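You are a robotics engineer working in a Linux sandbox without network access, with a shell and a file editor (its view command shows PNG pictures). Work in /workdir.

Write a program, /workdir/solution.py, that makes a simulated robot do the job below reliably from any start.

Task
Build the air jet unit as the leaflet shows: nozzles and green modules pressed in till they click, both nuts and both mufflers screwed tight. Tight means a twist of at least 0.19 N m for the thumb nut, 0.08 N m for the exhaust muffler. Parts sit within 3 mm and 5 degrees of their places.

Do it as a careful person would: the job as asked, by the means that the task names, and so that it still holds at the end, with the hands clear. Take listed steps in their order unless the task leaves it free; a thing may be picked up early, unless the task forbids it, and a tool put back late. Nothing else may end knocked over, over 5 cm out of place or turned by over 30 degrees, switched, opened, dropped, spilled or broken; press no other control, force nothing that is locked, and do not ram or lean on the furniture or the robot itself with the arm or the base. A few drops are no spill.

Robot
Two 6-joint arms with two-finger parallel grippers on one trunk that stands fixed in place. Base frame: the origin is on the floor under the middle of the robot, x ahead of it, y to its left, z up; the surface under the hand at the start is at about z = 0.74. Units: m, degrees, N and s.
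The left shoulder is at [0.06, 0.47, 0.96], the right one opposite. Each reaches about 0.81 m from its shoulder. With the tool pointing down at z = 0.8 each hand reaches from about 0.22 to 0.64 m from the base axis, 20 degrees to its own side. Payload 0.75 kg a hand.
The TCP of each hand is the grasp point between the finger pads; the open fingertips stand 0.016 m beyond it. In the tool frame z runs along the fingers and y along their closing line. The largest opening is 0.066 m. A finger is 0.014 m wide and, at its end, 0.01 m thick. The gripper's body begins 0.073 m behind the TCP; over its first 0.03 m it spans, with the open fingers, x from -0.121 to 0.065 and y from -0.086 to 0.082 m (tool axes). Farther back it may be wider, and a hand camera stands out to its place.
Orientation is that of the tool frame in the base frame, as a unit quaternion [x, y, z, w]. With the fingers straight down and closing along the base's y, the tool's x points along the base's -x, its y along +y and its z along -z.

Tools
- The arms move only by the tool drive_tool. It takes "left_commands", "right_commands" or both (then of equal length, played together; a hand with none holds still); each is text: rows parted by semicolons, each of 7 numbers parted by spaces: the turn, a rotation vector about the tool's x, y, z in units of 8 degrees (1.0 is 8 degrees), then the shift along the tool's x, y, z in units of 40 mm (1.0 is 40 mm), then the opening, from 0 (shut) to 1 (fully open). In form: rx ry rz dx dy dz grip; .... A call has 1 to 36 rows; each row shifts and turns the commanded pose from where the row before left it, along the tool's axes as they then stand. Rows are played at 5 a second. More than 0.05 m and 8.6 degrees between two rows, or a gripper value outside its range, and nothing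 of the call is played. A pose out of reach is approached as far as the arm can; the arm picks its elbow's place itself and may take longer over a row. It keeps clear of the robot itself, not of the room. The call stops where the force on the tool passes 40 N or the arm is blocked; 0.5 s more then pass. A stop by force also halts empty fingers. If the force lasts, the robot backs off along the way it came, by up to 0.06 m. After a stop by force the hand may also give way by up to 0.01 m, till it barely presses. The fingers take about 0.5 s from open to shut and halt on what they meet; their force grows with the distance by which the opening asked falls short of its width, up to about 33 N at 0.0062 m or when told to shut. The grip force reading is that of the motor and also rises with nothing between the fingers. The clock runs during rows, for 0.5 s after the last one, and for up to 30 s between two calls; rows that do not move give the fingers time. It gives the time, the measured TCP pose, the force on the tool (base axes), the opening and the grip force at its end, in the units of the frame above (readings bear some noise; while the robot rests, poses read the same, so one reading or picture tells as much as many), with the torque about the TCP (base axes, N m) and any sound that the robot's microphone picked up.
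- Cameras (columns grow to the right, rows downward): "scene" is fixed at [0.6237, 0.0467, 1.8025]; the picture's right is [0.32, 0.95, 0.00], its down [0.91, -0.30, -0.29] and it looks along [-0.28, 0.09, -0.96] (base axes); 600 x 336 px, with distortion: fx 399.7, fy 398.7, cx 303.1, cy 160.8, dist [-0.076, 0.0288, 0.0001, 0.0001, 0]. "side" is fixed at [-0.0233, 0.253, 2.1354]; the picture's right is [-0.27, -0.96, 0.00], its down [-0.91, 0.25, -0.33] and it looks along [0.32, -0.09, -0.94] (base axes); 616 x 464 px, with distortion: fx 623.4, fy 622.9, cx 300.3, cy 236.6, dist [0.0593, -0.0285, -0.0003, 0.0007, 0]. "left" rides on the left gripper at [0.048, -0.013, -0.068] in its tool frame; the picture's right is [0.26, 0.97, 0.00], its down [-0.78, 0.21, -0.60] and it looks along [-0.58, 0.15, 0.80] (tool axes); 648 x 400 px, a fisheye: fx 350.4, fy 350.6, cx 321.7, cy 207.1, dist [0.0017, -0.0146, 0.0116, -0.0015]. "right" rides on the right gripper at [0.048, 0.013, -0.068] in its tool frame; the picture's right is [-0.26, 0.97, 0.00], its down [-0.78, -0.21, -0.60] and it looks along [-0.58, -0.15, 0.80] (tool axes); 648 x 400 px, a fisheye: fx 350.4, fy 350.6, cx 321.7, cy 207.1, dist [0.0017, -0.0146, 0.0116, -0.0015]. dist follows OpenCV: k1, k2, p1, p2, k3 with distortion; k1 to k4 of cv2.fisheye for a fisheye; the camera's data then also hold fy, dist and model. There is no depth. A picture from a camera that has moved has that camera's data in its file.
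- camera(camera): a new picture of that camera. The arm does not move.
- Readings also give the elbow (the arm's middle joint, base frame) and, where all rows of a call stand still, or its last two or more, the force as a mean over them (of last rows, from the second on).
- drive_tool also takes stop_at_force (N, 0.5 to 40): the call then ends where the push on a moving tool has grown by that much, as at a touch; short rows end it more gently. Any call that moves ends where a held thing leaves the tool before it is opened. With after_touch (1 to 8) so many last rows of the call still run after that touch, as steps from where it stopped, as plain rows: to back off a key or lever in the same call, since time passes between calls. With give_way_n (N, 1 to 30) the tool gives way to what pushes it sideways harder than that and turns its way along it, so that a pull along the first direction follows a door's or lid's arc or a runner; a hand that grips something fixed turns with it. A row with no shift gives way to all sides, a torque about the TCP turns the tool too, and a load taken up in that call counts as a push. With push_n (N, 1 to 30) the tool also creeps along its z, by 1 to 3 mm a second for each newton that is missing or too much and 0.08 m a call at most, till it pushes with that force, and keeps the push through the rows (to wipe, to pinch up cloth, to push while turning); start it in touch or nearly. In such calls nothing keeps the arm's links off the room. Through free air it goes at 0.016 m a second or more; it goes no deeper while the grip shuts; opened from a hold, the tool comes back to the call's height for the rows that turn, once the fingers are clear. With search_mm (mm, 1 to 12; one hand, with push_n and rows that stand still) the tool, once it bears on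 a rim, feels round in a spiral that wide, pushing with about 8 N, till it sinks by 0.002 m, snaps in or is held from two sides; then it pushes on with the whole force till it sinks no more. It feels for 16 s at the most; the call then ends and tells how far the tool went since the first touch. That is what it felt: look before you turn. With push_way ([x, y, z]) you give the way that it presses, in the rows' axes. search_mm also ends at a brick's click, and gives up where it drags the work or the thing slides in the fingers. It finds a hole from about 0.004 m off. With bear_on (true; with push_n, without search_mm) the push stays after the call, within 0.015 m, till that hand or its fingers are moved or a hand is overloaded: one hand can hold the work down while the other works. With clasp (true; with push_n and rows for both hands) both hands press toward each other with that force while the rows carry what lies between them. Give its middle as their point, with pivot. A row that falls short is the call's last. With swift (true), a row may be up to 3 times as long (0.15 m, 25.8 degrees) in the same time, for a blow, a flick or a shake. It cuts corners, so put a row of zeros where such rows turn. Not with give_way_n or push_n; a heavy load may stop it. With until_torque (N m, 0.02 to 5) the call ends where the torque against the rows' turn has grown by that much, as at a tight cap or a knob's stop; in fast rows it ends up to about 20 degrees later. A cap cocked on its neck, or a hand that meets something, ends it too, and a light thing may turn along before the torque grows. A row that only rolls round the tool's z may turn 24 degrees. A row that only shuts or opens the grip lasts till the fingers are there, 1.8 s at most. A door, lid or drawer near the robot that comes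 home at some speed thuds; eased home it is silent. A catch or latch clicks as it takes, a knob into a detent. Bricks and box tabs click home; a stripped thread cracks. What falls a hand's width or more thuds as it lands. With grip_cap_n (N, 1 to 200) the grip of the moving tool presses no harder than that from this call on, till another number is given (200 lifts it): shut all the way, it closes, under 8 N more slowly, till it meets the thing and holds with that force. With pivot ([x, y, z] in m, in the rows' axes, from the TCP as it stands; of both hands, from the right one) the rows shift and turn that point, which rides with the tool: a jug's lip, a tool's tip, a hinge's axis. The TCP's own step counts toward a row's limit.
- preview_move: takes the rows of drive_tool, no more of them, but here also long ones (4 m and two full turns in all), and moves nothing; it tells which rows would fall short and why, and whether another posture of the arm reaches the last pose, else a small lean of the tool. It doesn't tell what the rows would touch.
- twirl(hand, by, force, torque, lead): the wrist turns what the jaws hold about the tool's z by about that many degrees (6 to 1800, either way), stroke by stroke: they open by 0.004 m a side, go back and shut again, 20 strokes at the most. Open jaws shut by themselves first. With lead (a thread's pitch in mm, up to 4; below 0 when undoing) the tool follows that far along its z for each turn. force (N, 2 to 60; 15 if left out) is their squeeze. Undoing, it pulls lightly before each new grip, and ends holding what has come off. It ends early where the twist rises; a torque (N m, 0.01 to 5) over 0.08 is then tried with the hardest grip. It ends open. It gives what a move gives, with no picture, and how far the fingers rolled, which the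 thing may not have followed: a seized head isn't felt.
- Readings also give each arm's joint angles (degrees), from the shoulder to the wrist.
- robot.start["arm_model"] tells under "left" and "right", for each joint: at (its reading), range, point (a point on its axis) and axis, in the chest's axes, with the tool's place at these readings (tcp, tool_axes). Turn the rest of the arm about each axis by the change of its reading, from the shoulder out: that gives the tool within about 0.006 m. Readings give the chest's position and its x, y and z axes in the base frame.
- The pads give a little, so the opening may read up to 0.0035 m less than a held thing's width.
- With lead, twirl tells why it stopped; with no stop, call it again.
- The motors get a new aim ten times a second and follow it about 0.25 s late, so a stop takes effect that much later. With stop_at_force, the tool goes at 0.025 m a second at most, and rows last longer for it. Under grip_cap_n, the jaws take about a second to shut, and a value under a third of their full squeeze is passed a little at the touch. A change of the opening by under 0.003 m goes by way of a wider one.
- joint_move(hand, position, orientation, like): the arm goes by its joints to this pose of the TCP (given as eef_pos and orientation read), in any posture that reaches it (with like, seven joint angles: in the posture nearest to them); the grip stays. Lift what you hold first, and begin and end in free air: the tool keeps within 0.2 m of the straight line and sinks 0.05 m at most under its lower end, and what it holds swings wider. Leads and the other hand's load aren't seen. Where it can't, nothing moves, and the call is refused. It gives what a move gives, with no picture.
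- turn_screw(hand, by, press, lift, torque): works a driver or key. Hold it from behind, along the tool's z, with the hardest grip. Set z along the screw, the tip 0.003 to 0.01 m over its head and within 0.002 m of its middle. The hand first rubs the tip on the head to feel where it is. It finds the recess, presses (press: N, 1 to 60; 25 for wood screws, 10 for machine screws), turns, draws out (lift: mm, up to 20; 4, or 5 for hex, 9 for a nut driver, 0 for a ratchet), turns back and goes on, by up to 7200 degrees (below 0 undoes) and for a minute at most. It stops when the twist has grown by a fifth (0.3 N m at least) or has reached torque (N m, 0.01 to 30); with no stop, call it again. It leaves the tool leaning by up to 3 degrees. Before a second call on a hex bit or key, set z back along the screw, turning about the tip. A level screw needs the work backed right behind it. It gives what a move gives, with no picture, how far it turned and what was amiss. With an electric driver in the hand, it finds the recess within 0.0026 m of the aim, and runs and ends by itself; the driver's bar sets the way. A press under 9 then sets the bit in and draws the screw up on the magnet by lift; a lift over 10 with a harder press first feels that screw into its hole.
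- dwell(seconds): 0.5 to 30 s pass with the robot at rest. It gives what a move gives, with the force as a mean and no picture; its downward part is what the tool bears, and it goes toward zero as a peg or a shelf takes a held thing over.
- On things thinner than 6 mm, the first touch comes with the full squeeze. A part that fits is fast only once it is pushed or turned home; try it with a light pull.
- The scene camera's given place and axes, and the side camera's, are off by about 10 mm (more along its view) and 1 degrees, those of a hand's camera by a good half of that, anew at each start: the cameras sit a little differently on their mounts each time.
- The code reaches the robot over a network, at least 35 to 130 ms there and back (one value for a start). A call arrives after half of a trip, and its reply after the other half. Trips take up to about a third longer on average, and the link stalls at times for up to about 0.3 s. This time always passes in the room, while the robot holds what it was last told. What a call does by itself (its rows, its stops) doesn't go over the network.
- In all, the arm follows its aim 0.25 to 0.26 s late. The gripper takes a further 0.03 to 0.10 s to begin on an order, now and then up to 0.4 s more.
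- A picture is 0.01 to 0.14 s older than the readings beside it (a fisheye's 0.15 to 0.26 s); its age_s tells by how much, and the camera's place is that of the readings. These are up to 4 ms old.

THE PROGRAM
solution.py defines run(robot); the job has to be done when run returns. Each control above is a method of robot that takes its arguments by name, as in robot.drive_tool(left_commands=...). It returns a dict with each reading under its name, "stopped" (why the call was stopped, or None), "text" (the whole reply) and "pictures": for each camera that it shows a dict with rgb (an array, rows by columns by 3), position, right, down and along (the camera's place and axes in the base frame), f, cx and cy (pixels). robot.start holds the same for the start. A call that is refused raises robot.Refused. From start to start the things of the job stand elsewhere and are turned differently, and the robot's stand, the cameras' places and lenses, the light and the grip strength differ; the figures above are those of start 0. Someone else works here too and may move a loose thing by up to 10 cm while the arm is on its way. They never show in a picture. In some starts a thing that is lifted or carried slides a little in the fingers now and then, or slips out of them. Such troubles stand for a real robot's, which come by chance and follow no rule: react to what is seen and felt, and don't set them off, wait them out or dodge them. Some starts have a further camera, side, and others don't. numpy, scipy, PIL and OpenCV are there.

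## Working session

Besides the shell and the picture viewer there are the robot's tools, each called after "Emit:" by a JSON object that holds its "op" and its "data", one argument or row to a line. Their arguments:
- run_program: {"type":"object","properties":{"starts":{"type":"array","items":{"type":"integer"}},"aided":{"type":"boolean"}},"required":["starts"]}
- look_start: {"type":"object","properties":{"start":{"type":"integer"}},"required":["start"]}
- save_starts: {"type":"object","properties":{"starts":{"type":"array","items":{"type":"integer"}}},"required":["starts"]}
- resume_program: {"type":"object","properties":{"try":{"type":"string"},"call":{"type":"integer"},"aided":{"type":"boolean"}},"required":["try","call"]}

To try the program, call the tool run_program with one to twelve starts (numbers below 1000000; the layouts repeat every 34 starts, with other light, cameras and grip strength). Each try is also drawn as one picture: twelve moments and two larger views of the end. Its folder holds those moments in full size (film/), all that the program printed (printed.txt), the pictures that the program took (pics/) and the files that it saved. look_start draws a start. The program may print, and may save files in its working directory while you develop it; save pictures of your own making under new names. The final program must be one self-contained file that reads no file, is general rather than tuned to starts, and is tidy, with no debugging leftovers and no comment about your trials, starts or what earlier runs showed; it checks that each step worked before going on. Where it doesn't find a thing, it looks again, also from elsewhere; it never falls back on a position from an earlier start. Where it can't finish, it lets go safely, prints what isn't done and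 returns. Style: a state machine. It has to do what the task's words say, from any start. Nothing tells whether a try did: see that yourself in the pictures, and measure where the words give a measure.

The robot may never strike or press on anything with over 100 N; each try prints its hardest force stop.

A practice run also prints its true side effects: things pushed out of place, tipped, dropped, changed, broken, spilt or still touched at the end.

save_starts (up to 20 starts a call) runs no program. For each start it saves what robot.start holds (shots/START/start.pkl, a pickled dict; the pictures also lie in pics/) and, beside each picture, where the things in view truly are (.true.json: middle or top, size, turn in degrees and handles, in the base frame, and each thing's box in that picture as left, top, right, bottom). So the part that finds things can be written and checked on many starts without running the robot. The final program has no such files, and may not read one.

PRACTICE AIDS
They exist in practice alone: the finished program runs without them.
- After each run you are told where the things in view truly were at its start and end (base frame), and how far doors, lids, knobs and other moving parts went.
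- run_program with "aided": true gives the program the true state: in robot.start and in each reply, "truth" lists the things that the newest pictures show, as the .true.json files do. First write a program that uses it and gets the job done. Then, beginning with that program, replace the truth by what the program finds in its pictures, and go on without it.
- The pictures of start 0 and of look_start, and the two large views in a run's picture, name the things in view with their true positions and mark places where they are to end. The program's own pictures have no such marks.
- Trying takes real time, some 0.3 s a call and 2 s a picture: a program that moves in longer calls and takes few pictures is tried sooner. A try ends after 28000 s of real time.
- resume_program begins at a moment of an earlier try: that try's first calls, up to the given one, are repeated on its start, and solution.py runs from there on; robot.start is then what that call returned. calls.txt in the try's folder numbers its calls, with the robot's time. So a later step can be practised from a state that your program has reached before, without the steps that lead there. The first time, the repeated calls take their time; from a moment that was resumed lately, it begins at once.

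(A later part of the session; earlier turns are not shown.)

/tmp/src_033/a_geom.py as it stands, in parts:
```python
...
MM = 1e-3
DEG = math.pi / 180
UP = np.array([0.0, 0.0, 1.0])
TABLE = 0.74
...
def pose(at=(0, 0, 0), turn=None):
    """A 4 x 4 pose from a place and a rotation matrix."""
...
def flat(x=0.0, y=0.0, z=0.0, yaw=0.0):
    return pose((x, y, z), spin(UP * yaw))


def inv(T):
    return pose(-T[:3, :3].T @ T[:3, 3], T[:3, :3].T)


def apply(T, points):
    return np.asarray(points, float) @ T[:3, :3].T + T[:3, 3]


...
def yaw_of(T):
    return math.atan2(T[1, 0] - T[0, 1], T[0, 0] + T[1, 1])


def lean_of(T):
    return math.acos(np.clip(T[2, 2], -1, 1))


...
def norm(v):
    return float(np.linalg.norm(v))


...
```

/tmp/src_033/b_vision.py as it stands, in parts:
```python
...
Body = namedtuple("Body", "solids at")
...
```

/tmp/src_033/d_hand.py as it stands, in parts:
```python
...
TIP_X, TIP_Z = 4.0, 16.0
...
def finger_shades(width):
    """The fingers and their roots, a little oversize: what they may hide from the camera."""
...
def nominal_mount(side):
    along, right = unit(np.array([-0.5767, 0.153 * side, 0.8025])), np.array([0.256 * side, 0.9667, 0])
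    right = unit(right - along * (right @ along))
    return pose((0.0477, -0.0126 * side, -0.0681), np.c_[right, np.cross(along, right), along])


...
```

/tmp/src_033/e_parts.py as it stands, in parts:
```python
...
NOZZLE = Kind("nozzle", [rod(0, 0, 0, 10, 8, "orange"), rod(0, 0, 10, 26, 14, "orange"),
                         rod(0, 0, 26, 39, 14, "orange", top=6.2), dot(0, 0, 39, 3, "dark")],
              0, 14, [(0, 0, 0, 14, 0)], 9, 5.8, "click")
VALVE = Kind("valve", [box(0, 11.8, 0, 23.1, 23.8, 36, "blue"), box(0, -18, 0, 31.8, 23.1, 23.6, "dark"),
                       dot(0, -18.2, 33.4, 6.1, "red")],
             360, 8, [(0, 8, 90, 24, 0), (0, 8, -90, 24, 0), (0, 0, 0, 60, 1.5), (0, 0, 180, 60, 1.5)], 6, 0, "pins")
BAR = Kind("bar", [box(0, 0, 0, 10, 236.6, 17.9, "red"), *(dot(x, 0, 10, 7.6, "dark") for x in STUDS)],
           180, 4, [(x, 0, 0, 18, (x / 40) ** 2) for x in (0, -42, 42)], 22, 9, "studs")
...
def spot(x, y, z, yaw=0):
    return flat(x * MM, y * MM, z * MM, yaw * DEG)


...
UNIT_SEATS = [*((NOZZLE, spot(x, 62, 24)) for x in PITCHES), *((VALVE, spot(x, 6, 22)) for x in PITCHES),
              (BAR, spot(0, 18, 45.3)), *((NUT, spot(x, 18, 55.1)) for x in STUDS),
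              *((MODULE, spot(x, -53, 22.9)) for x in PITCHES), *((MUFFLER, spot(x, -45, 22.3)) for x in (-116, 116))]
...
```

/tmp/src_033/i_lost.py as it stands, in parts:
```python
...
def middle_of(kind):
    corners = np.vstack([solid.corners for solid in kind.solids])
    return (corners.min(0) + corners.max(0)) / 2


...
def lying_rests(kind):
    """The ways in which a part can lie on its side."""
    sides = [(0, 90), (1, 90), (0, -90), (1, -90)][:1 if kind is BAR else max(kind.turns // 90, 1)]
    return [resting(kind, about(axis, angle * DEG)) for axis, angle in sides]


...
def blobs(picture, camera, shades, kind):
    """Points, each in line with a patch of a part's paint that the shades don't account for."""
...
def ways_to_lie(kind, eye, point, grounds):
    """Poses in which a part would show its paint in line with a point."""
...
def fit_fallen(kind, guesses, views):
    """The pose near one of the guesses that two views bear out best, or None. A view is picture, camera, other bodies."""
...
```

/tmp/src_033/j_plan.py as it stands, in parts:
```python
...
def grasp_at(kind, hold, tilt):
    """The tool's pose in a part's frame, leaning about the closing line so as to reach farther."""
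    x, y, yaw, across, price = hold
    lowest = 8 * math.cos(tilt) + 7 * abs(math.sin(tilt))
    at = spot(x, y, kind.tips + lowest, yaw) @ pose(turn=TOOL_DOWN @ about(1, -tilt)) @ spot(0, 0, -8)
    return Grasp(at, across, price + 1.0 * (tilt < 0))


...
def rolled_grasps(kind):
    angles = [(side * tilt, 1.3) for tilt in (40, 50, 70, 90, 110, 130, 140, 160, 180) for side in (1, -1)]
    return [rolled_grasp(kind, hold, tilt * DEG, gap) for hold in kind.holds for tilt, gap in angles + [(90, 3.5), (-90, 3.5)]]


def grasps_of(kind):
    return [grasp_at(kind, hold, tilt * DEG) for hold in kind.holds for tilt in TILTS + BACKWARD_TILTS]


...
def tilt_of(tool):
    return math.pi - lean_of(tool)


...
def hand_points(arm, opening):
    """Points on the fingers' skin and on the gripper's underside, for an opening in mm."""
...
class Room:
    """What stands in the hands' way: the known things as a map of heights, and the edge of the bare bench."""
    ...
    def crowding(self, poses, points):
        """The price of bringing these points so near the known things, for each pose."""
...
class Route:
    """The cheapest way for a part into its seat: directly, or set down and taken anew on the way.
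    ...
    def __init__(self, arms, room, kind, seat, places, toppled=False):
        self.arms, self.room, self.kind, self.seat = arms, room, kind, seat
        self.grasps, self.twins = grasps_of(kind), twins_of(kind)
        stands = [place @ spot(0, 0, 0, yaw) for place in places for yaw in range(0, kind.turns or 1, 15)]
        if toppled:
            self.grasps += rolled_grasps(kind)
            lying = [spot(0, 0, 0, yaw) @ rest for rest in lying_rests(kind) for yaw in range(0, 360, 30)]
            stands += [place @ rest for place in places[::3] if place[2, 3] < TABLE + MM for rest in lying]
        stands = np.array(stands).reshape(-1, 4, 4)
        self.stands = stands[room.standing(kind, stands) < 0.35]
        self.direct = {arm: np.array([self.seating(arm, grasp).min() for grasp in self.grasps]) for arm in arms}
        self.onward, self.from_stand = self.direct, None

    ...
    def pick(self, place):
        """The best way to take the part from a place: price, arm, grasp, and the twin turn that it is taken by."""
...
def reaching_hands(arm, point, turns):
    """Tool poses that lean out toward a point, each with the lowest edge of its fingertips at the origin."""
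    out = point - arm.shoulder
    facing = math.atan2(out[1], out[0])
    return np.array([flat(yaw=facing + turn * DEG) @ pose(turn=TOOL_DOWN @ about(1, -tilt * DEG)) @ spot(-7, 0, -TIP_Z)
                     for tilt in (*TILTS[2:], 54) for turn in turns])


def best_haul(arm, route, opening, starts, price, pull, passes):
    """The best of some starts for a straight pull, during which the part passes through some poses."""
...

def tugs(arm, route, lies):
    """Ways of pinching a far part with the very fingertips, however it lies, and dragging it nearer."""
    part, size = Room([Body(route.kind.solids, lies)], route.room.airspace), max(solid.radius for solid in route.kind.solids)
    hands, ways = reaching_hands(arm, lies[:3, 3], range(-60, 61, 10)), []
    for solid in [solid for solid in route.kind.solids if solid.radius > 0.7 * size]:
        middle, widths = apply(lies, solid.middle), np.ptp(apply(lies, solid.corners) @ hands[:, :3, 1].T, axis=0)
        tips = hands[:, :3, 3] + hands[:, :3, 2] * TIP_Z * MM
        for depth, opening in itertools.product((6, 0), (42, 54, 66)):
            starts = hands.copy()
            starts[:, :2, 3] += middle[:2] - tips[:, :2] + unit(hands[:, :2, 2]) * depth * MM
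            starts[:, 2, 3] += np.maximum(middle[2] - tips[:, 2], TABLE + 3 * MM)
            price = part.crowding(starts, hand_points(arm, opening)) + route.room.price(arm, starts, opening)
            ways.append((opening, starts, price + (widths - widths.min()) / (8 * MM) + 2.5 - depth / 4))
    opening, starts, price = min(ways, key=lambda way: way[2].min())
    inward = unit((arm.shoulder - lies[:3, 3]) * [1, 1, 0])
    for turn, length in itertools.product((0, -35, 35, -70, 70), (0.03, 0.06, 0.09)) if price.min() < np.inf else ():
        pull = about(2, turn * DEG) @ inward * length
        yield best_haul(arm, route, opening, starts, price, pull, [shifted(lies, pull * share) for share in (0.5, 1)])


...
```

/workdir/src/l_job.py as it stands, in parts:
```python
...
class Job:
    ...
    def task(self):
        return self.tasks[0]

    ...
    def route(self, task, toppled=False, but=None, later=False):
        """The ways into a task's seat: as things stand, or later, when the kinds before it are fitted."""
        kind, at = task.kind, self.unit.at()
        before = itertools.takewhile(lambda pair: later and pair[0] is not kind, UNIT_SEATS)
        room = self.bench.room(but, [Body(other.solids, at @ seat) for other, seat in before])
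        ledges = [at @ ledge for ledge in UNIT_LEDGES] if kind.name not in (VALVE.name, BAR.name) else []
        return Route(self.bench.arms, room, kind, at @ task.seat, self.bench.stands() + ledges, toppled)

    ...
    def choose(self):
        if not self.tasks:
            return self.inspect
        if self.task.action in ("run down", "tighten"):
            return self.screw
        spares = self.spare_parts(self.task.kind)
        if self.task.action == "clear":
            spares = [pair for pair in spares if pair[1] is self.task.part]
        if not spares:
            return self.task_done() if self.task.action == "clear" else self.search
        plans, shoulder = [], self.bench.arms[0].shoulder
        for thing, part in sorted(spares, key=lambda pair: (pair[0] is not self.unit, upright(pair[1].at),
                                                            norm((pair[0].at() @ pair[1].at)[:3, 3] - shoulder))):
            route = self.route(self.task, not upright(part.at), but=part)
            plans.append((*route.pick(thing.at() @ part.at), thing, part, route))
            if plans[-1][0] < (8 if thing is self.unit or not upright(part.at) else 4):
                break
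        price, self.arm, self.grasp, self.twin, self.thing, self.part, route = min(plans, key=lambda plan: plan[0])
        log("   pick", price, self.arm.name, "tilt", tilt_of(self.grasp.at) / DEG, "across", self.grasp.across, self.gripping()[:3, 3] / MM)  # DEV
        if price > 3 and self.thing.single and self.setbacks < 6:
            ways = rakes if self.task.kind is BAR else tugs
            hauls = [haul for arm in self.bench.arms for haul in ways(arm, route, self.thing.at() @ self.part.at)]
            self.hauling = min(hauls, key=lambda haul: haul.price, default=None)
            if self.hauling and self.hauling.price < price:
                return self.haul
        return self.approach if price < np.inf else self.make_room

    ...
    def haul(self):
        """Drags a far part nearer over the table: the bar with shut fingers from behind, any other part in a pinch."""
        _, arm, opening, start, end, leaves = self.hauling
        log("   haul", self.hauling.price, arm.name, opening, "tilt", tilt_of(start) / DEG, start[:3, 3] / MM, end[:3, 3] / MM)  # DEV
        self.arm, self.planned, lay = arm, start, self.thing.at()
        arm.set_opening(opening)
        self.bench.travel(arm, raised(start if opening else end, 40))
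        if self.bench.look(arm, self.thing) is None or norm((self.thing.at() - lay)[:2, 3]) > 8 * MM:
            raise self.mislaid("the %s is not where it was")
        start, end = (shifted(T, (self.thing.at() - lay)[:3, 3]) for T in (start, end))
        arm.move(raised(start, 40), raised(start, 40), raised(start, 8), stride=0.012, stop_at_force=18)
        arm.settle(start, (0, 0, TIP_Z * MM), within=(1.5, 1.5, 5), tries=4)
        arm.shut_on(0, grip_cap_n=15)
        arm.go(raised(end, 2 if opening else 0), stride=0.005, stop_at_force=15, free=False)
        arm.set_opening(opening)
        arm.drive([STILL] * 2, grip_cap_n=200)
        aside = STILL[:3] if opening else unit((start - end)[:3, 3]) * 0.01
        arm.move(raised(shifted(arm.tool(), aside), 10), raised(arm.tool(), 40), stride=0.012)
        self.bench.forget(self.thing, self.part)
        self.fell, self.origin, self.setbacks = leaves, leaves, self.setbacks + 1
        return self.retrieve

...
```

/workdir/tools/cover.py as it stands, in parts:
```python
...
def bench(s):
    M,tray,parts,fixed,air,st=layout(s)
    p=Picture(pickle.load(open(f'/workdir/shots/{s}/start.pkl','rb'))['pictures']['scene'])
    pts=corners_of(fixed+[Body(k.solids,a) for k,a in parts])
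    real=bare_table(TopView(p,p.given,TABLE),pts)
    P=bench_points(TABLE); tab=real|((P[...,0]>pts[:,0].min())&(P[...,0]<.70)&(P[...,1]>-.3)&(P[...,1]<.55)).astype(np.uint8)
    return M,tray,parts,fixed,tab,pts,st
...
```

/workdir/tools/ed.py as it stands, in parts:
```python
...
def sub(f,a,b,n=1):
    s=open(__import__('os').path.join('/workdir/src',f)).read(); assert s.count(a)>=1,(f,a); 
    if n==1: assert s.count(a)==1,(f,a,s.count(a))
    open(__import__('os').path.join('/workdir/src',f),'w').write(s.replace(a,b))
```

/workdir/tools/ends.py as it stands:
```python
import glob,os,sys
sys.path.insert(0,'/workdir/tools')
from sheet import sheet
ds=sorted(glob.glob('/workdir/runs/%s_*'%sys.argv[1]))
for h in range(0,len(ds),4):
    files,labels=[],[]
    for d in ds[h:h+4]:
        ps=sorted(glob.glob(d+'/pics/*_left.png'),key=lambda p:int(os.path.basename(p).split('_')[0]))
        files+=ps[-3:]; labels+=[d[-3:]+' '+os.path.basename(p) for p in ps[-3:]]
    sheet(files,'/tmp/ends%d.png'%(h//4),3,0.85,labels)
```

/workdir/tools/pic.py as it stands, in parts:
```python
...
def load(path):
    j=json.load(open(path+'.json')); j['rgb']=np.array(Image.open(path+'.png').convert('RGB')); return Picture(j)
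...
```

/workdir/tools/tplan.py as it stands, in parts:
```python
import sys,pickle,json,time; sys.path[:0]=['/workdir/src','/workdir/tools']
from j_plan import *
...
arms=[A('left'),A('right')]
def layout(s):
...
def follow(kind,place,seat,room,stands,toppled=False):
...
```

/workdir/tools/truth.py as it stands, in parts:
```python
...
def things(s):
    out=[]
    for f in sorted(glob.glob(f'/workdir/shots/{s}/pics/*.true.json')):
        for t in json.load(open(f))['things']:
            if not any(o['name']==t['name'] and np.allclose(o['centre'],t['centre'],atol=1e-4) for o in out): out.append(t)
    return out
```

```bash
cd /workdir && cat > /tmp/p.py <<'EOF'
import sys; sys.path.insert(0,'/workdir/tools')
from ed import sub
sub('j_plan.py','''def grasps_of(kind):
''','''def crosswise_grasps(kind):
    """Grasps that close on the foot and the top of a valve on its side, to lift it out from between other things."""
    for rest, solid, yaw, tilt in itertools.product(lying_rests(kind)[1::2], kind.solids[:2], (90, -90), (0, 16, 32)):
        hold = (*apply(rest, solid.middle)[:2] / MM, yaw, np.ptp(solid.corners[:, 2]) / MM, 1.0)
        grasp = grasp_at(kind, hold, tilt * DEG)
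        yield grasp._replace(at=inv(rest) @ grasp.at)


def grasps_of(kind):
''')
sub('j_plan.py','''            self.grasps += rolled_grasps(kind)
''','''            self.grasps += [*rolled_grasps(kind), *(crosswise_grasps(kind) if kind is VALVE else ())]
''')
sub('j_plan.py','''def tugs(arm, route, lies):
''','''def topples(arm, route, lies):
    """Ways of laying flat a bar that stands on its edge, with shut fingers that rise while they push it."""
    bar = Room([Body(BAR.solids, lies)], route.room.airspace)
    at = flat(*apply(lies, middle_of(BAR))[:2], TABLE, math.atan2(lies[1, 0], lies[0, 0]))
    hands = reaching_hands(arm, at[:3, 3], range(-60, 61, 20))
    for side, x, behind in itertools.product((1, -1), (0, -25, 25, -50, 50), (20, 26, 32, 42)):
        starts = pose(apply(at, (x * MM, -side * behind * MM, 3 * MM))) @ hands
        price = bar.crowding(starts, hand_points(arm, 0)) + route.room.price(arm, starts, 0) + (x / 40) ** 2
        if price.min() < np.inf:
            push = (at[:3, 1] * side * (behind + 24) + UP * 17) * MM
            yield best_haul(arm, route, 0, starts, price, push, [at @ spot(0, side * aside, 0) for aside in (14, 26)])


def tugs(arm, route, lies):
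''')
sub('l_job.py','''        if price > 3 and self.thing.single and self.setbacks < 6:
            ways = rakes if self.task.kind is BAR else tugs
            hauls = [haul for arm in self.bench.arms for haul in ways(arm, route, self.thing.at() @ self.part.at)]
''','''        lies = self.thing.at() @ self.part.at
        on_edge = self.task.kind is BAR and abs(lies[2, 1]) > 0.8
        if price > 3 and self.thing.single and (self.setbacks < 6 or on_edge):
            ways = topples if on_edge else rakes if self.task.kind is BAR else tugs
            hauls = [haul for arm in self.bench.arms for haul in ways(arm, route, lies)]
''')
sub('l_job.py','''"""Drags a far part nearer over the table: the bar with shut fingers from behind, any other part in a pinch."""''',
 '''"""Drags a part over the table to where it can be taken: the bar with shut fingers from behind, others in a pinch."""''')
EOF
python3 /tmp/p.py && cat > /tmp/t2.py <<'EOF'
import sys; sys.path[:0]=['/workdir/tools','/workdir/src']
from tplan import *
import j_plan
which=sys.argv[1]
if which=='v':
    M,tray,parts,fixed,air,st=layout(263)
    print('M',M[:3,3],yaw_of(M)/DEG)
    parts=[p for p in parts if p[0] is not NOZZLE]
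    i=min([i for i,p in enumerate(parts) if p[0] is VALVE],key=lambda i:norm(parts[i][1][:2,3]-arms[0].shoulder[:2])); parts.pop(i)
    fixed+=[Body(k.solids,M@s) for k,s in UNIT_SEATS[:4]]
    room=Room(fixed+[Body(k.solids,a) for k,a in parts],air)
    for r in (1,3):
        for yaw in (0,20):
            at=M@spot(-31,10,22,yaw)@lying_rests(VALVE)[r]; t=time.time()
            print(r,yaw,follow(VALVE,at,M@UNIT_SEATS[4][1],room,st,True),'%.0fs'%(time.time()-t),flush=True)
else:
    M,tray,parts,fixed,air,st=layout(int(which))
    bar=[a for k,a in parts if k is BAR][0]
    parts=[p for p in parts if p[0] not in (NOZZLE,VALVE,BAR)]
    fixed+=[Body(k.solids,M@s) for k,s in UNIT_SEATS[:8]]
    room=Room(fixed+[Body(k.solids,a) for k,a in parts],air)
    for base in [bar]+([flat(.492,.294,TABLE,-71*DEG)] if which=='268' else []):
        t=time.time(); at=base@lying_rests(BAR)[0]
        R=Route(arms,room,BAR,M@UNIT_SEATS[8][1],st,True)
        pr=R.pick(at)[0]
        hs=sorted((h for a in arms for h in topples(a,R,at)),key=lambda h:h.price)
        print(which,base[:2,3].round(3),round(yaw_of(base)/DEG),'pick',pr,len(hs),[(round(h.price,1),h.arm.name,round(tilt_of(h.start)/DEG),(apply(inv(base),apply(h.start,(0,0,TIP_Z*MM)))/MM).round(),(apply(inv(base),apply(h.end,(0,0,TIP_Z*MM)))/MM).round()) for h in hs[:2]],'%.0fs'%(time.time()-t),flush=True)
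EOF
nproc; (timeout 100 python3 /tmp/t2.py v > /tmp/o1 2>&1 & timeout 100 python3 /tmp/t2.py 268 > /tmp/o2 2>&1 & timeout 100 python3 /tmp/t2.py 263 > /tmp/o3 2>&1 & wait); cat /tmp/o1 /tmp/o2 /tmp/o3; grep -n "def shut_on" -A16 src/g_arm.py; grep -n "def go" -A28 src/g_arm.py
```

```text
2
M [0.42355463 0.18448022 0.74      ] -78.0
1 0 8.7L90*~L48*_L0 13s
1 20 8.8L90*~L-40*_L0 9s
3 0 8.7L90*~L48*_L0 8s
3 20 8.8L90*~L48*_L0 8s
268 [0.53  0.299] -87 pick inf 40 [(np.float64(1.1), 'left', 12, array([ 3., 38.,  4.]), array([  3., -18.,  21.])), (np.float64(1.1), 'left', 12, array([ 3., 48.,  4.]), array([  3., -18.,  21.]))] 18s
268 [0.492 0.294] -71 pick inf 35 [(np.float64(1.5), 'left', 12, array([-25., -35.,   4.]), array([-25.,  31.,  21.])), (np.float64(1.5), 'left', 12, array([-18., -31.,   4.]), array([-18.,  25.,  21.]))] 7s
263 [0.596 0.185] -75 pick inf 40 [(np.float64(1.2), 'left', 18, array([ 5., 47.,  5.]), array([  5., -19.,  22.])), (np.float64(1.2), 'left', 18, array([ 3., 38.,  5.]), array([  3., -18.,  22.]))] 16s
185:    def shut_on(self, width, **options):
186-        """Shuts the fingers; True if they hold something of that width."""
187-        self.set_opening(0)
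188-        self.drive([STILL], **options)
189-        log("   shut", self.width / MM, self.reply[self.name + "_finger_force"], self.force)  # DEV
190-        return width - 4.5 < self.width / MM < width + 2.5
191-
192-    def load_at(self):
193-        return self.tool() @ self.load.at
194-
195-    def shades(self):
196-        """The bodies on this hand that hide others from its camera."""
197-        fingers = Body(finger_shades(self.width), self.tool())
198-        return [fingers, Body(self.load.kind.solids, self.load_at())] if self.load else [fingers]
122:    def go(self, *targets, stride=0.035, **options):
123-        """Moves the tool in straight lines through true poses."""
124-        offsets, start, course = self.offsets(), self.tool(), [self.joints]
125-        for target in targets:
126-            turn = np.abs(inverse(self.shoulder, target) - inverse(self.shoulder, start))
127-            count = max(1, math.ceil(norm((target - start)[:3, 3]) / stride),
128-                        math.ceil(max(norm(spin_vector(inv(start) @ target)), abs(turn[5]) - abs(turn[0])) / (7.5 * DEG)))
129-            poses = [glide(self.shoulder, start, target, (k + 1) / count) for k in range(count)]
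130-            course += [inverse(self.shoulder, within_reach(self.shoulder, T)) - offsets for T in poses]
131-            start = target
132-        ways, way = [], np.zeros(6)
133-        for move in np.diff(course, axis=0):
134-            way = np.where(np.abs(move) > 0.05 * DEG, np.sign(move), way)
135-            ways.append(way)
136-        return self.play(course, ways[:1] + ways, **options)
137-
138-    def move(self, *targets, **options):
139-        """Goes through free air."""
140-        if not self.go(*targets, **options):
141-            raise Hindered("the %s hand was stopped on its way" % self.name)
142-
143-    def miss(self, target, point=(0, 0, 0)):
144-        """How far a point of the tool, and the tool's attitude, are from a target, in the base frame."""
145-        tool = self.tool()
146-        return np.r_[apply(target, point) - apply(tool, point), spin_vector(target @ inv(tool))]
147-
148-    def settle(self, target, point=(0, 0, 0), within=(0.8, 1.5, 0.7), tries=5):
149-        """Creeps to a true pose till it misses by less than so many mm sideways, mm upward and degrees of roll.
150-
```

View /tmp/ends0.png

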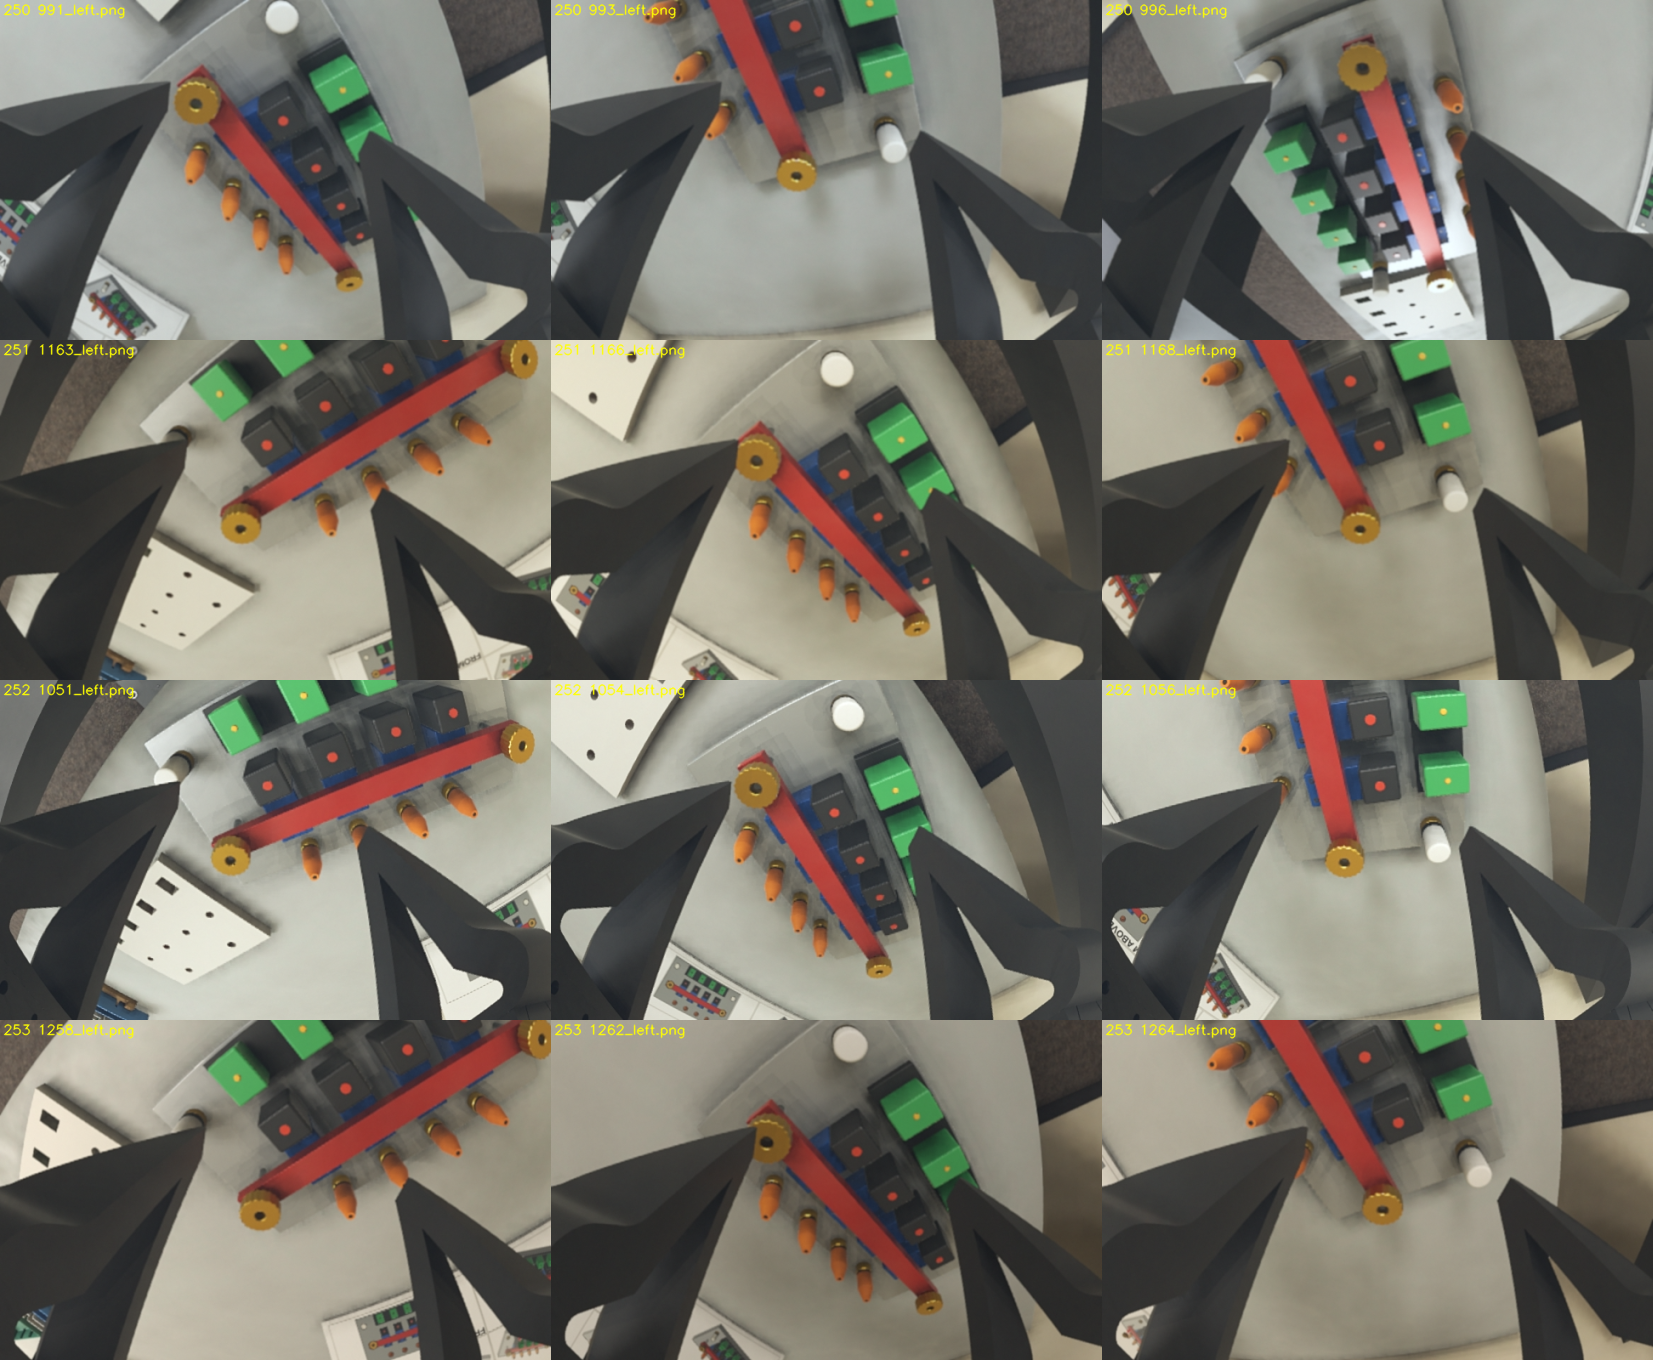

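View /tmp/ends1.png

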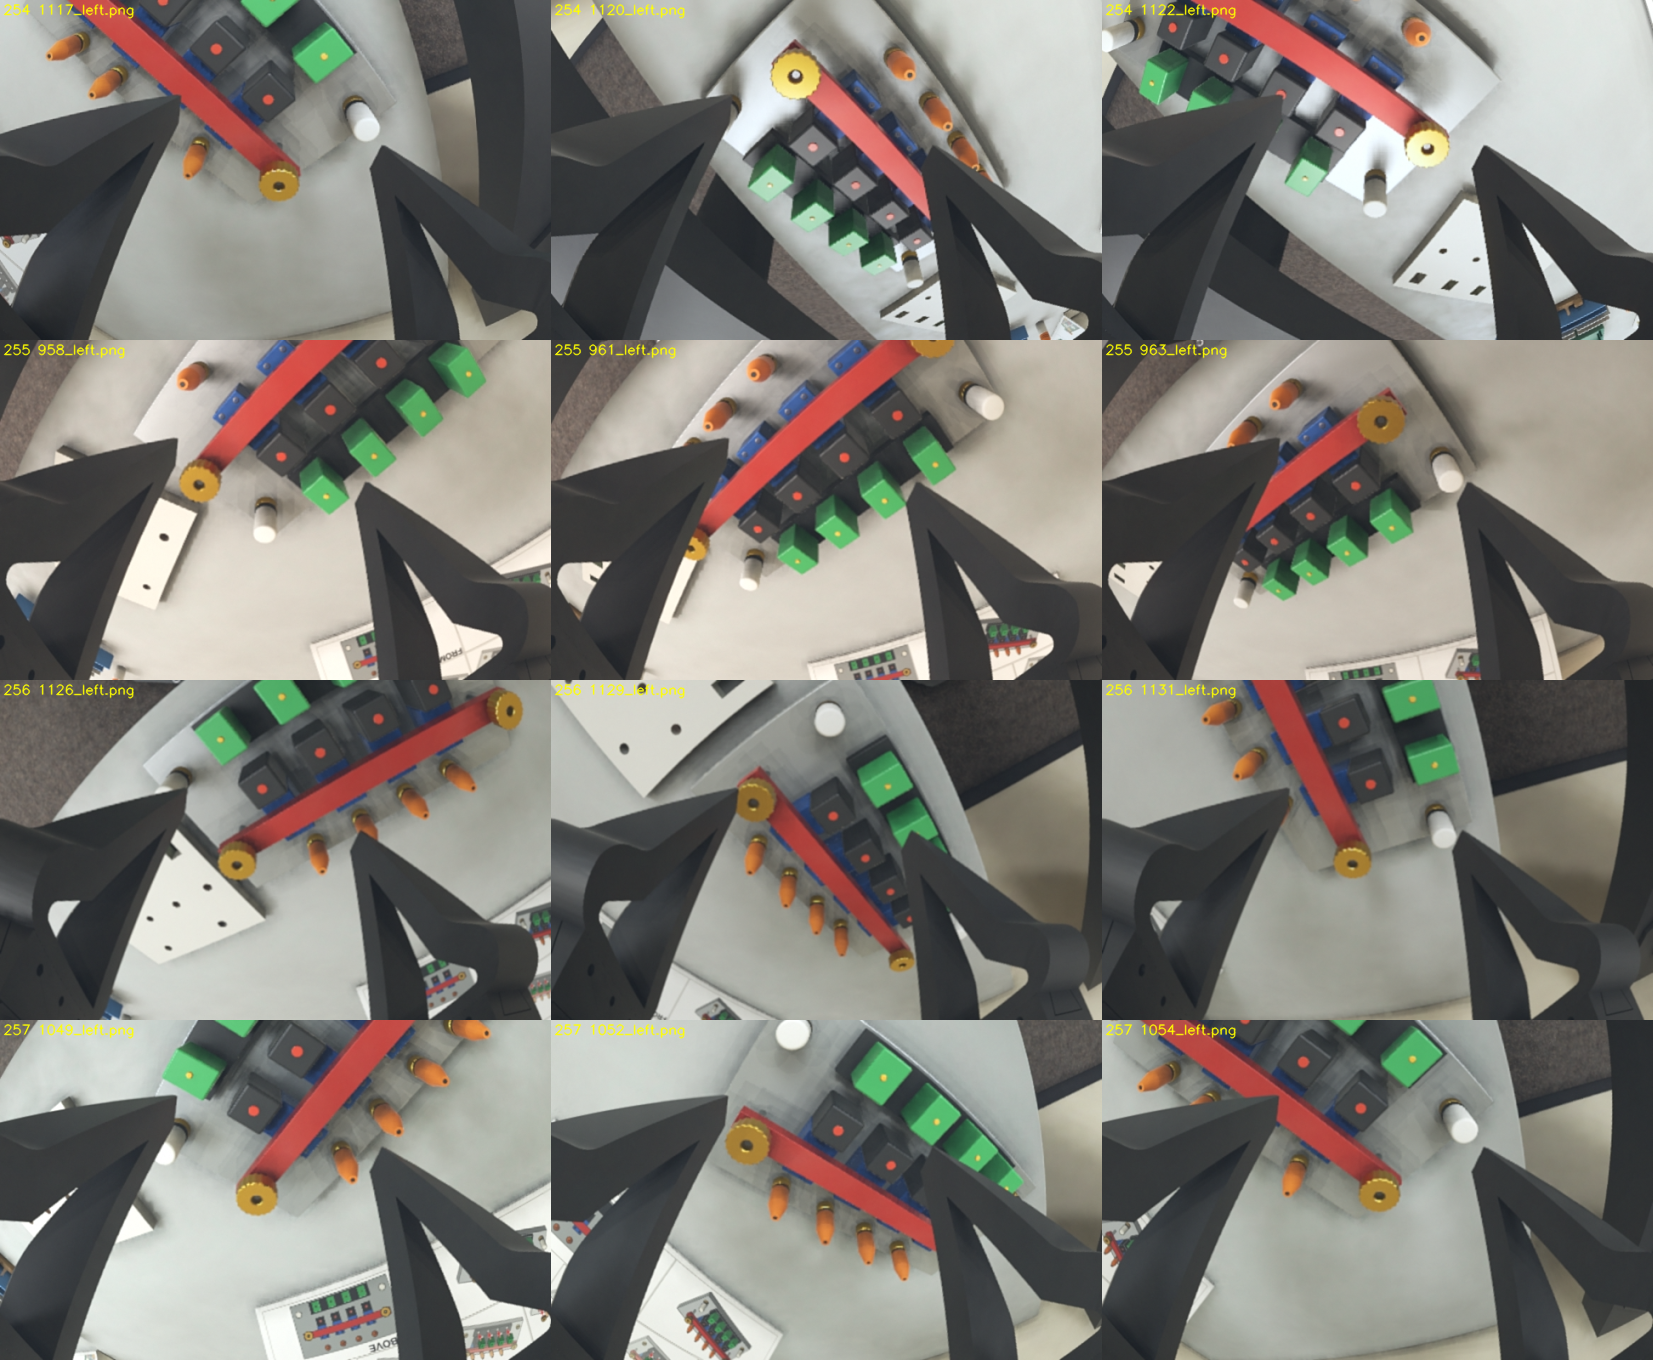

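View /tmp/ends2.png

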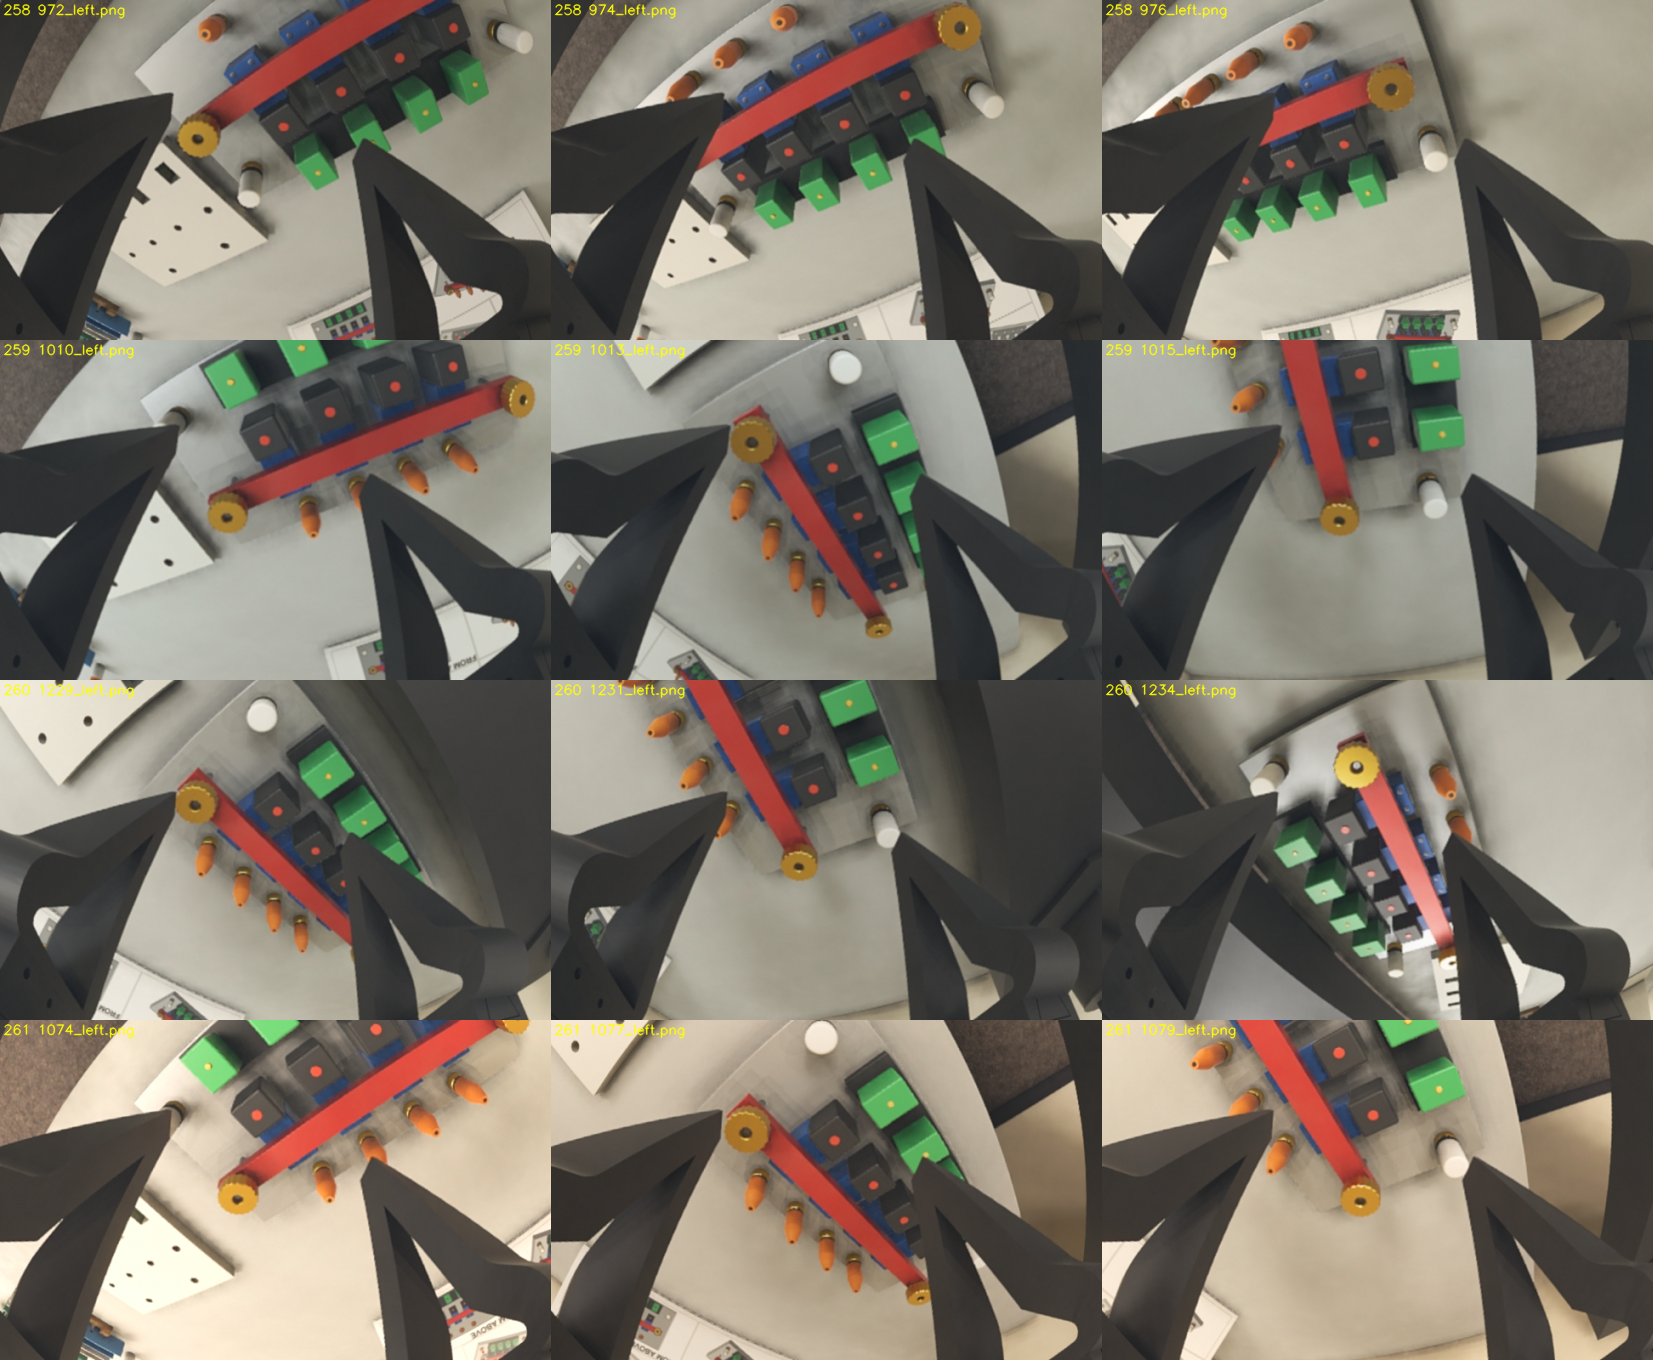

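```bash
cd /workdir && python3 tools/ends.py 034; cat tools/pic.py | head -20; cat build.py; cat src/_dev.py; sed -n 395,426p runs/034_start268/calls.txt | cut -c1-110; grep -n "" runs/034_start263/calls.txt | tail -n 22 | cut -c1-110; ls runs/034_start263/pics | tail -n 12; grep -n "^def merit\|^def good" -A4 src/*.py; grep -n "^class Part" -A8 src/f_world.py
```

```text
import sys,json,glob; sys.path[:0]=['/workdir/src','/workdir/tools']
from k_bench import *
from PIL import Image
from sheet import sheet
def load(path):
    j=json.load(open(path+'.json')); j['rgb']=np.array(Image.open(path+'.png').convert('RGB')); return Picture(j)
def pics(run,cam=''):
    return sorted((p[:-4] for p in glob.glob(f'/workdir/runs/{run}/pics/*{cam}.png')),key=lambda p:int(p.split('/')[-1].split('_')[0]))
def flatview(p,known=np.zeros((0,3))):
    v=TopView(p,p.given,TABLE)
    t=bare_table(v,known)
    im=np.clip(v.rgb[...,::-1]*255*v.seen[...,None],0,255).astype(np.uint8).copy()
    c,_=cv2.findContours(t,cv2.RETR_LIST,cv2.CHAIN_APPROX_NONE); cv2.drawContours(im,c,-1,(0,255,255),1)
    return np.ascontiguousarray(im[::-1,::-1])
import re
KINDS={k.name:k for k in (NOZZLE,VALVE,BAR,NUT,MODULE,MUFFLER,MANIFOLD,TRAY)}
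def nums(l): return np.array(re.findall(r'-?\d+\.?\d*(?:e-?\d+)?',l),float)
def shot_of(run,number):
    """picture, approximate true camera pose, tool, width, manifold pose for the run's hand picture of that number"""
    L=open(f'/workdir/runs/{run}/log.txt').read().split('\n')
"""Concatenates src/ into solution.py; without --final the lines marked DEV stay in."""
import sys,glob,re
final='--final' in sys.argv
out=[]
head=open('/workdir/src/head.txt').read()
for f in sorted(glob.glob('/workdir/src/[a-z]_*.py')):
    lines=[l for l in open(f).read().split('\n') if not re.match(r'from [a-z]?_\w+ import \*',l)]
    if final: lines=[l for l in lines if not l.endswith('# DEV')]
    out.append('\n'.join(lines).strip('\n'))
text=head+('' if final else open('/workdir/src/_dev.py').read()+'\n')+'\n\n\n'.join(out)+'\n'
extra=[a for a in sys.argv[1:] if a.endswith('.py')]
for e in extra: text+='\n\n'+open(e).read()
open('/workdir/solution.py','w').write(text)
compile(text,'solution.py','exec');print(len(text.split('\n')),'lines')
import pickle, time, os
import numpy as np, cv2
DATA = []
np.set_printoptions(suppress=True, linewidth=200)
LOG = {}
def log(*a):
    if 'f' not in LOG: LOG['f'] = open('log.txt', 'w')
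    print(*[np.round(x, 2) if isinstance(x, (np.ndarray, float, np.floating)) else x for x in a], file=LOG['f'], flush=True)
def say(*a):
    log(*a); print(*[np.round(x, 2) if isinstance(x, (np.ndarray, float, np.floating)) else x for x in a], flush=True)
def extra(reply):
    return ' | '.join(l for l in reply['text'].split('\n') if l and not l.startswith(('left_', 'right_', 'chest', 't:', 'left joints', 'right joints', 'truth')))
COUNT = [0]
def overlay(picture, tag, scale=1.0):
    im = np.clip(picture.rgb[..., ::-1] * 255, 0, 255).astype(np.uint8)
    if scale != 1: im = cv2.resize(im, None, fx=scale, fy=scale, interpolation=cv2.INTER_CUBIC)
    im = np.ascontiguousarray(im)
    for pixels, good in picture.marks:
        for u, k in zip(pixels, good):
            cv2.circle(im, tuple(int(v) for v in ((u + .5) * scale - .5) * 16), 12, (0, 255, 0) if k else (255, 0, 255), -1, cv2.LINE_AA, 4)
    if tag: cv2.imwrite('o%03d_%s.jpg' % (getattr(picture, 'number', 0), tag), im, [1, 85])
    return im
class Spy:
    """Counts calls and keeps what is needed to look at the pictures offline."""
    def __init__(s, robot): s.r, s.start, s.n, s.t, s.truth = robot, robot.start, 0, 0, None
    def __getattr__(s, name):
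        f = getattr(s.r, name)
        def call(**k):
            r = f(**k); s.n += 1; s.t = r.get('t', s.t); s.truth = r.get('truth', s.truth)
            if 'heard' in r['text']: log('      [%d]' % s.n, [l for l in r['text'].split('\n') if 'heard' in l])
            return r
        return call
SHOTS = []
def shot(arm, picture):
    if SHOTS: overlay(SHOTS.pop(), 'p')
    COUNT[0] += 1; picture.number = COUNT[0]; SHOTS.append(picture)
    log('   pic', picture.number, 'call', arm.robot.n if hasattr(arm.robot, 'n') else 0, arm.name)
def dump(job):
    b = job.bench
    pickle.dump(dict(overview=b.overview.__dict__, error=b.overview_error, known=b.known, things=[(t.kind.name, t.at()) for t in b.things]), open('bench.pkl', 'wb'))
395 922.1 s drive_tool
396 922.9 s joint_move
397 923.0 s camera
398 927.0 s drive_tool
399 927.8 s joint_move
400 927.9 s camera
401 951.5 s drive_tool
402 952.2 s joint_move
403 952.3 s camera
404 956.5 s drive_tool
405 957.2 s joint_move
406 957.3 s camera
407 985.3 s drive_tool
408 986.1 s joint_move
409 989.3 s drive_tool
410 990.1 s joint_move
411 990.2 s camera
412 993.9 s drive_tool
413 994.7 s joint_move
414 998.4 s drive_tool
415 999.1 s joint_move
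416 999.2 s camera
417 1014.2 s drive_tool
418 1015.0 s joint_move
419 1015.1 s camera
420 1047.3 s drive_tool
421 1048.1 s joint_move
422 1048.2 s camera
423 1053.9 s drive_tool
424 1054.7 s joint_move
425 1059.6 s drive_tool
426 1060.4 s joint_move
289:289 555.1 s drive_tool
290:290 556.9 s drive_tool
291:291 557.0 s camera
292:292 560.0 s drive_tool
293:293 560.1 s camera
294:294 560.3 s camera
295:295 565.6 s drive_tool
296:296 566.4 s joint_move
297:297 566.5 s camera
298:298 566.6 s camera
299:299 568.3 s drive_tool
300:300 571.8 s drive_tool
301:301 572.6 s joint_move
302:302 572.7 s camera
303:303 577.0 s drive_tool
304:304 577.8 s joint_move
305:305 578.0 s camera
306:306 609.4 s drive_tool
307:307 640.8 s drive_tool
308:308 672.6 s drive_tool
309:309 678.1 s drive_tool
310:310 678.9 s joint_move
331_left.json
331_left.png
332_left.json
332_left.png
336_left.json
336_left.png
337_left.json
337_left.png
341_left.json
341_left.png
344_left.json
344_left.png
src/h_sight.py:15:def good(fit, least=0.55):
src/h_sight.py-16-    return fit.score >= least and fit.count >= 15 and np.trace(fit.spread[:2, :2]) < (3 * MM) ** 2
src/h_sight.py-17-
src/h_sight.py-18-
src/h_sight.py:19:def merit(fit):
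src/h_sight.py-20-    return fit.score ** 2 * math.sqrt(fit.count)
src/h_sight.py-21-
src/h_sight.py-22-
src/h_sight.py-23-def fit_thing(arm, picture, thing, others):
55:class Part:
56-    """One of the pieces to be fitted, with its pose on the thing that it belongs to, and how it was fastened."""
57-
58-    def __init__(self, kind, at=np.eye(4)):
59-        self.kind, self.at, self.seated, self.clicked, self.twist = kind, at, False, False, 0.0
60-
61-
62-class Thing:
63-    """What rests on the table in one piece: the manifold or the tray with their parts, or a single part."""
```

```bash
cd /workdir && cat > /tmp/t3.py <<'EOF'
import sys,time; sys.path[:0]=['/workdir/tools','/workdir/src']
from pic import *
import i_lost
lines=[]
i_lost.log=lambda *a:lines.append(a)
true=flat(.492,.294,TABLE,-71*DEG)@lying_rests(BAR)[0]
def old_ways(eye,point): return ways_to_lie(BAR,eye,point,[])
for n in sys.argv[1:]:
    p=load(glob.glob(f'/workdir/runs/034_start268/pics/{n}_*.png')[0][:-4])
    cam=p.given; tool=cam@inv(nominal_mount(1)); sh=[Body(finger_shades(.066),tool)]
    pts=sorted(blobs(p,cam,sh,BAR),key=lambda q:norm((q-true[:3,3])[:2]))[:2]
    print(n,[(apply(inv(flat(.492,.294,TABLE,-71*DEG)),q)/MM).round() for q in pts])
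    v=(p,cam,sh)
    for name,g in (('old',old_ways(cam[:3,3],pts[0])),('shift',[a@spot(x,0,0) for a in old_ways(cam[:3,3],pts[0]) for x in (0,-25,25,-50,50)])):
        lines.clear(); t=time.time(); at=fit_fallen(BAR,g,[v,v])
        print('  ',name,len(g),None if at is None else ((apply(at,middle_of(BAR))/MM).round(),round(yaw_of(at)/DEG),round(lean_of(at)/DEG)),'%.1fs'%(time.time()-t),[(round(l[4],2),l[5],round(l[6],2)) for l in lines[:3]],flush=True)
EOF
(timeout 70 python3 /tmp/t3.py 420 423 > /tmp/o1 2>&1 & timeout 70 python3 /tmp/t3.py 492 494 > /tmp/o2 2>&1 & wait); cat /tmp/o1 /tmp/o2; grep -c camera runs/034_start268/calls.txt; awk '/camera/{n++; print $1, n}' runs/034_start268/calls.txt | sed -n 60,100p | tr '\n' ';'; echo; ls runs/034_start268/pics | grep png | sort -n | sed -n 62,102p | tr '\n' ' '
```

```text
420 [array([-28.,  -3.,  20.]), array([  84., -121.,   20.])]
   old 42 None 25.0s [(0.4, 198, 0.39), (0.34, 196, 0.34), (0.35, 192, 0.33)]
492 [array([-28.,  -3.,  20.]), array([  85., -119.,   20.])]
   old 42 None 24.3s [(0.28, 86, 0.25), (0.34, 103, 0.37), (0.33, 191, 0.35)]
177
254 60;257 61;260 62;263 63;266 64;272 65;275 66;281 67;285 68;288 69;291 70;295 71;298 72;305 73;308 74;315 75;318 76;323 77;327 78;330 79;333 80;345 81;348 82;351 83;360 84;363 85;366 86;375 87;378 88;382 89;385 90;388 91;391 92;394 93;397 94;400 95;403 96;406 97;411 98;416 99;419 100;
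283_left.png 287_left.png 291_left.png 295_left.png 298_left.png 301_left.png 305_left.png 311_left.png 314_left.png 321_left.png 325_left.png 328_left.png 331_left.png 336_left.png 339_left.png 346_left.png 350_left.png 357_left.png 360_left.png 365_left.png 369_left.png 373_left.png 376_left.png 388_left.png 391_left.png 395_left.png 404_left.png 407_left.png 411_left.png 420_left.png 423_left.png 428_scene.png 431_left.png 434_left.png 437_left.png 440_left.png 444_left.png 447_left.png 450_left.png 453_left.png 459_right.png 
```

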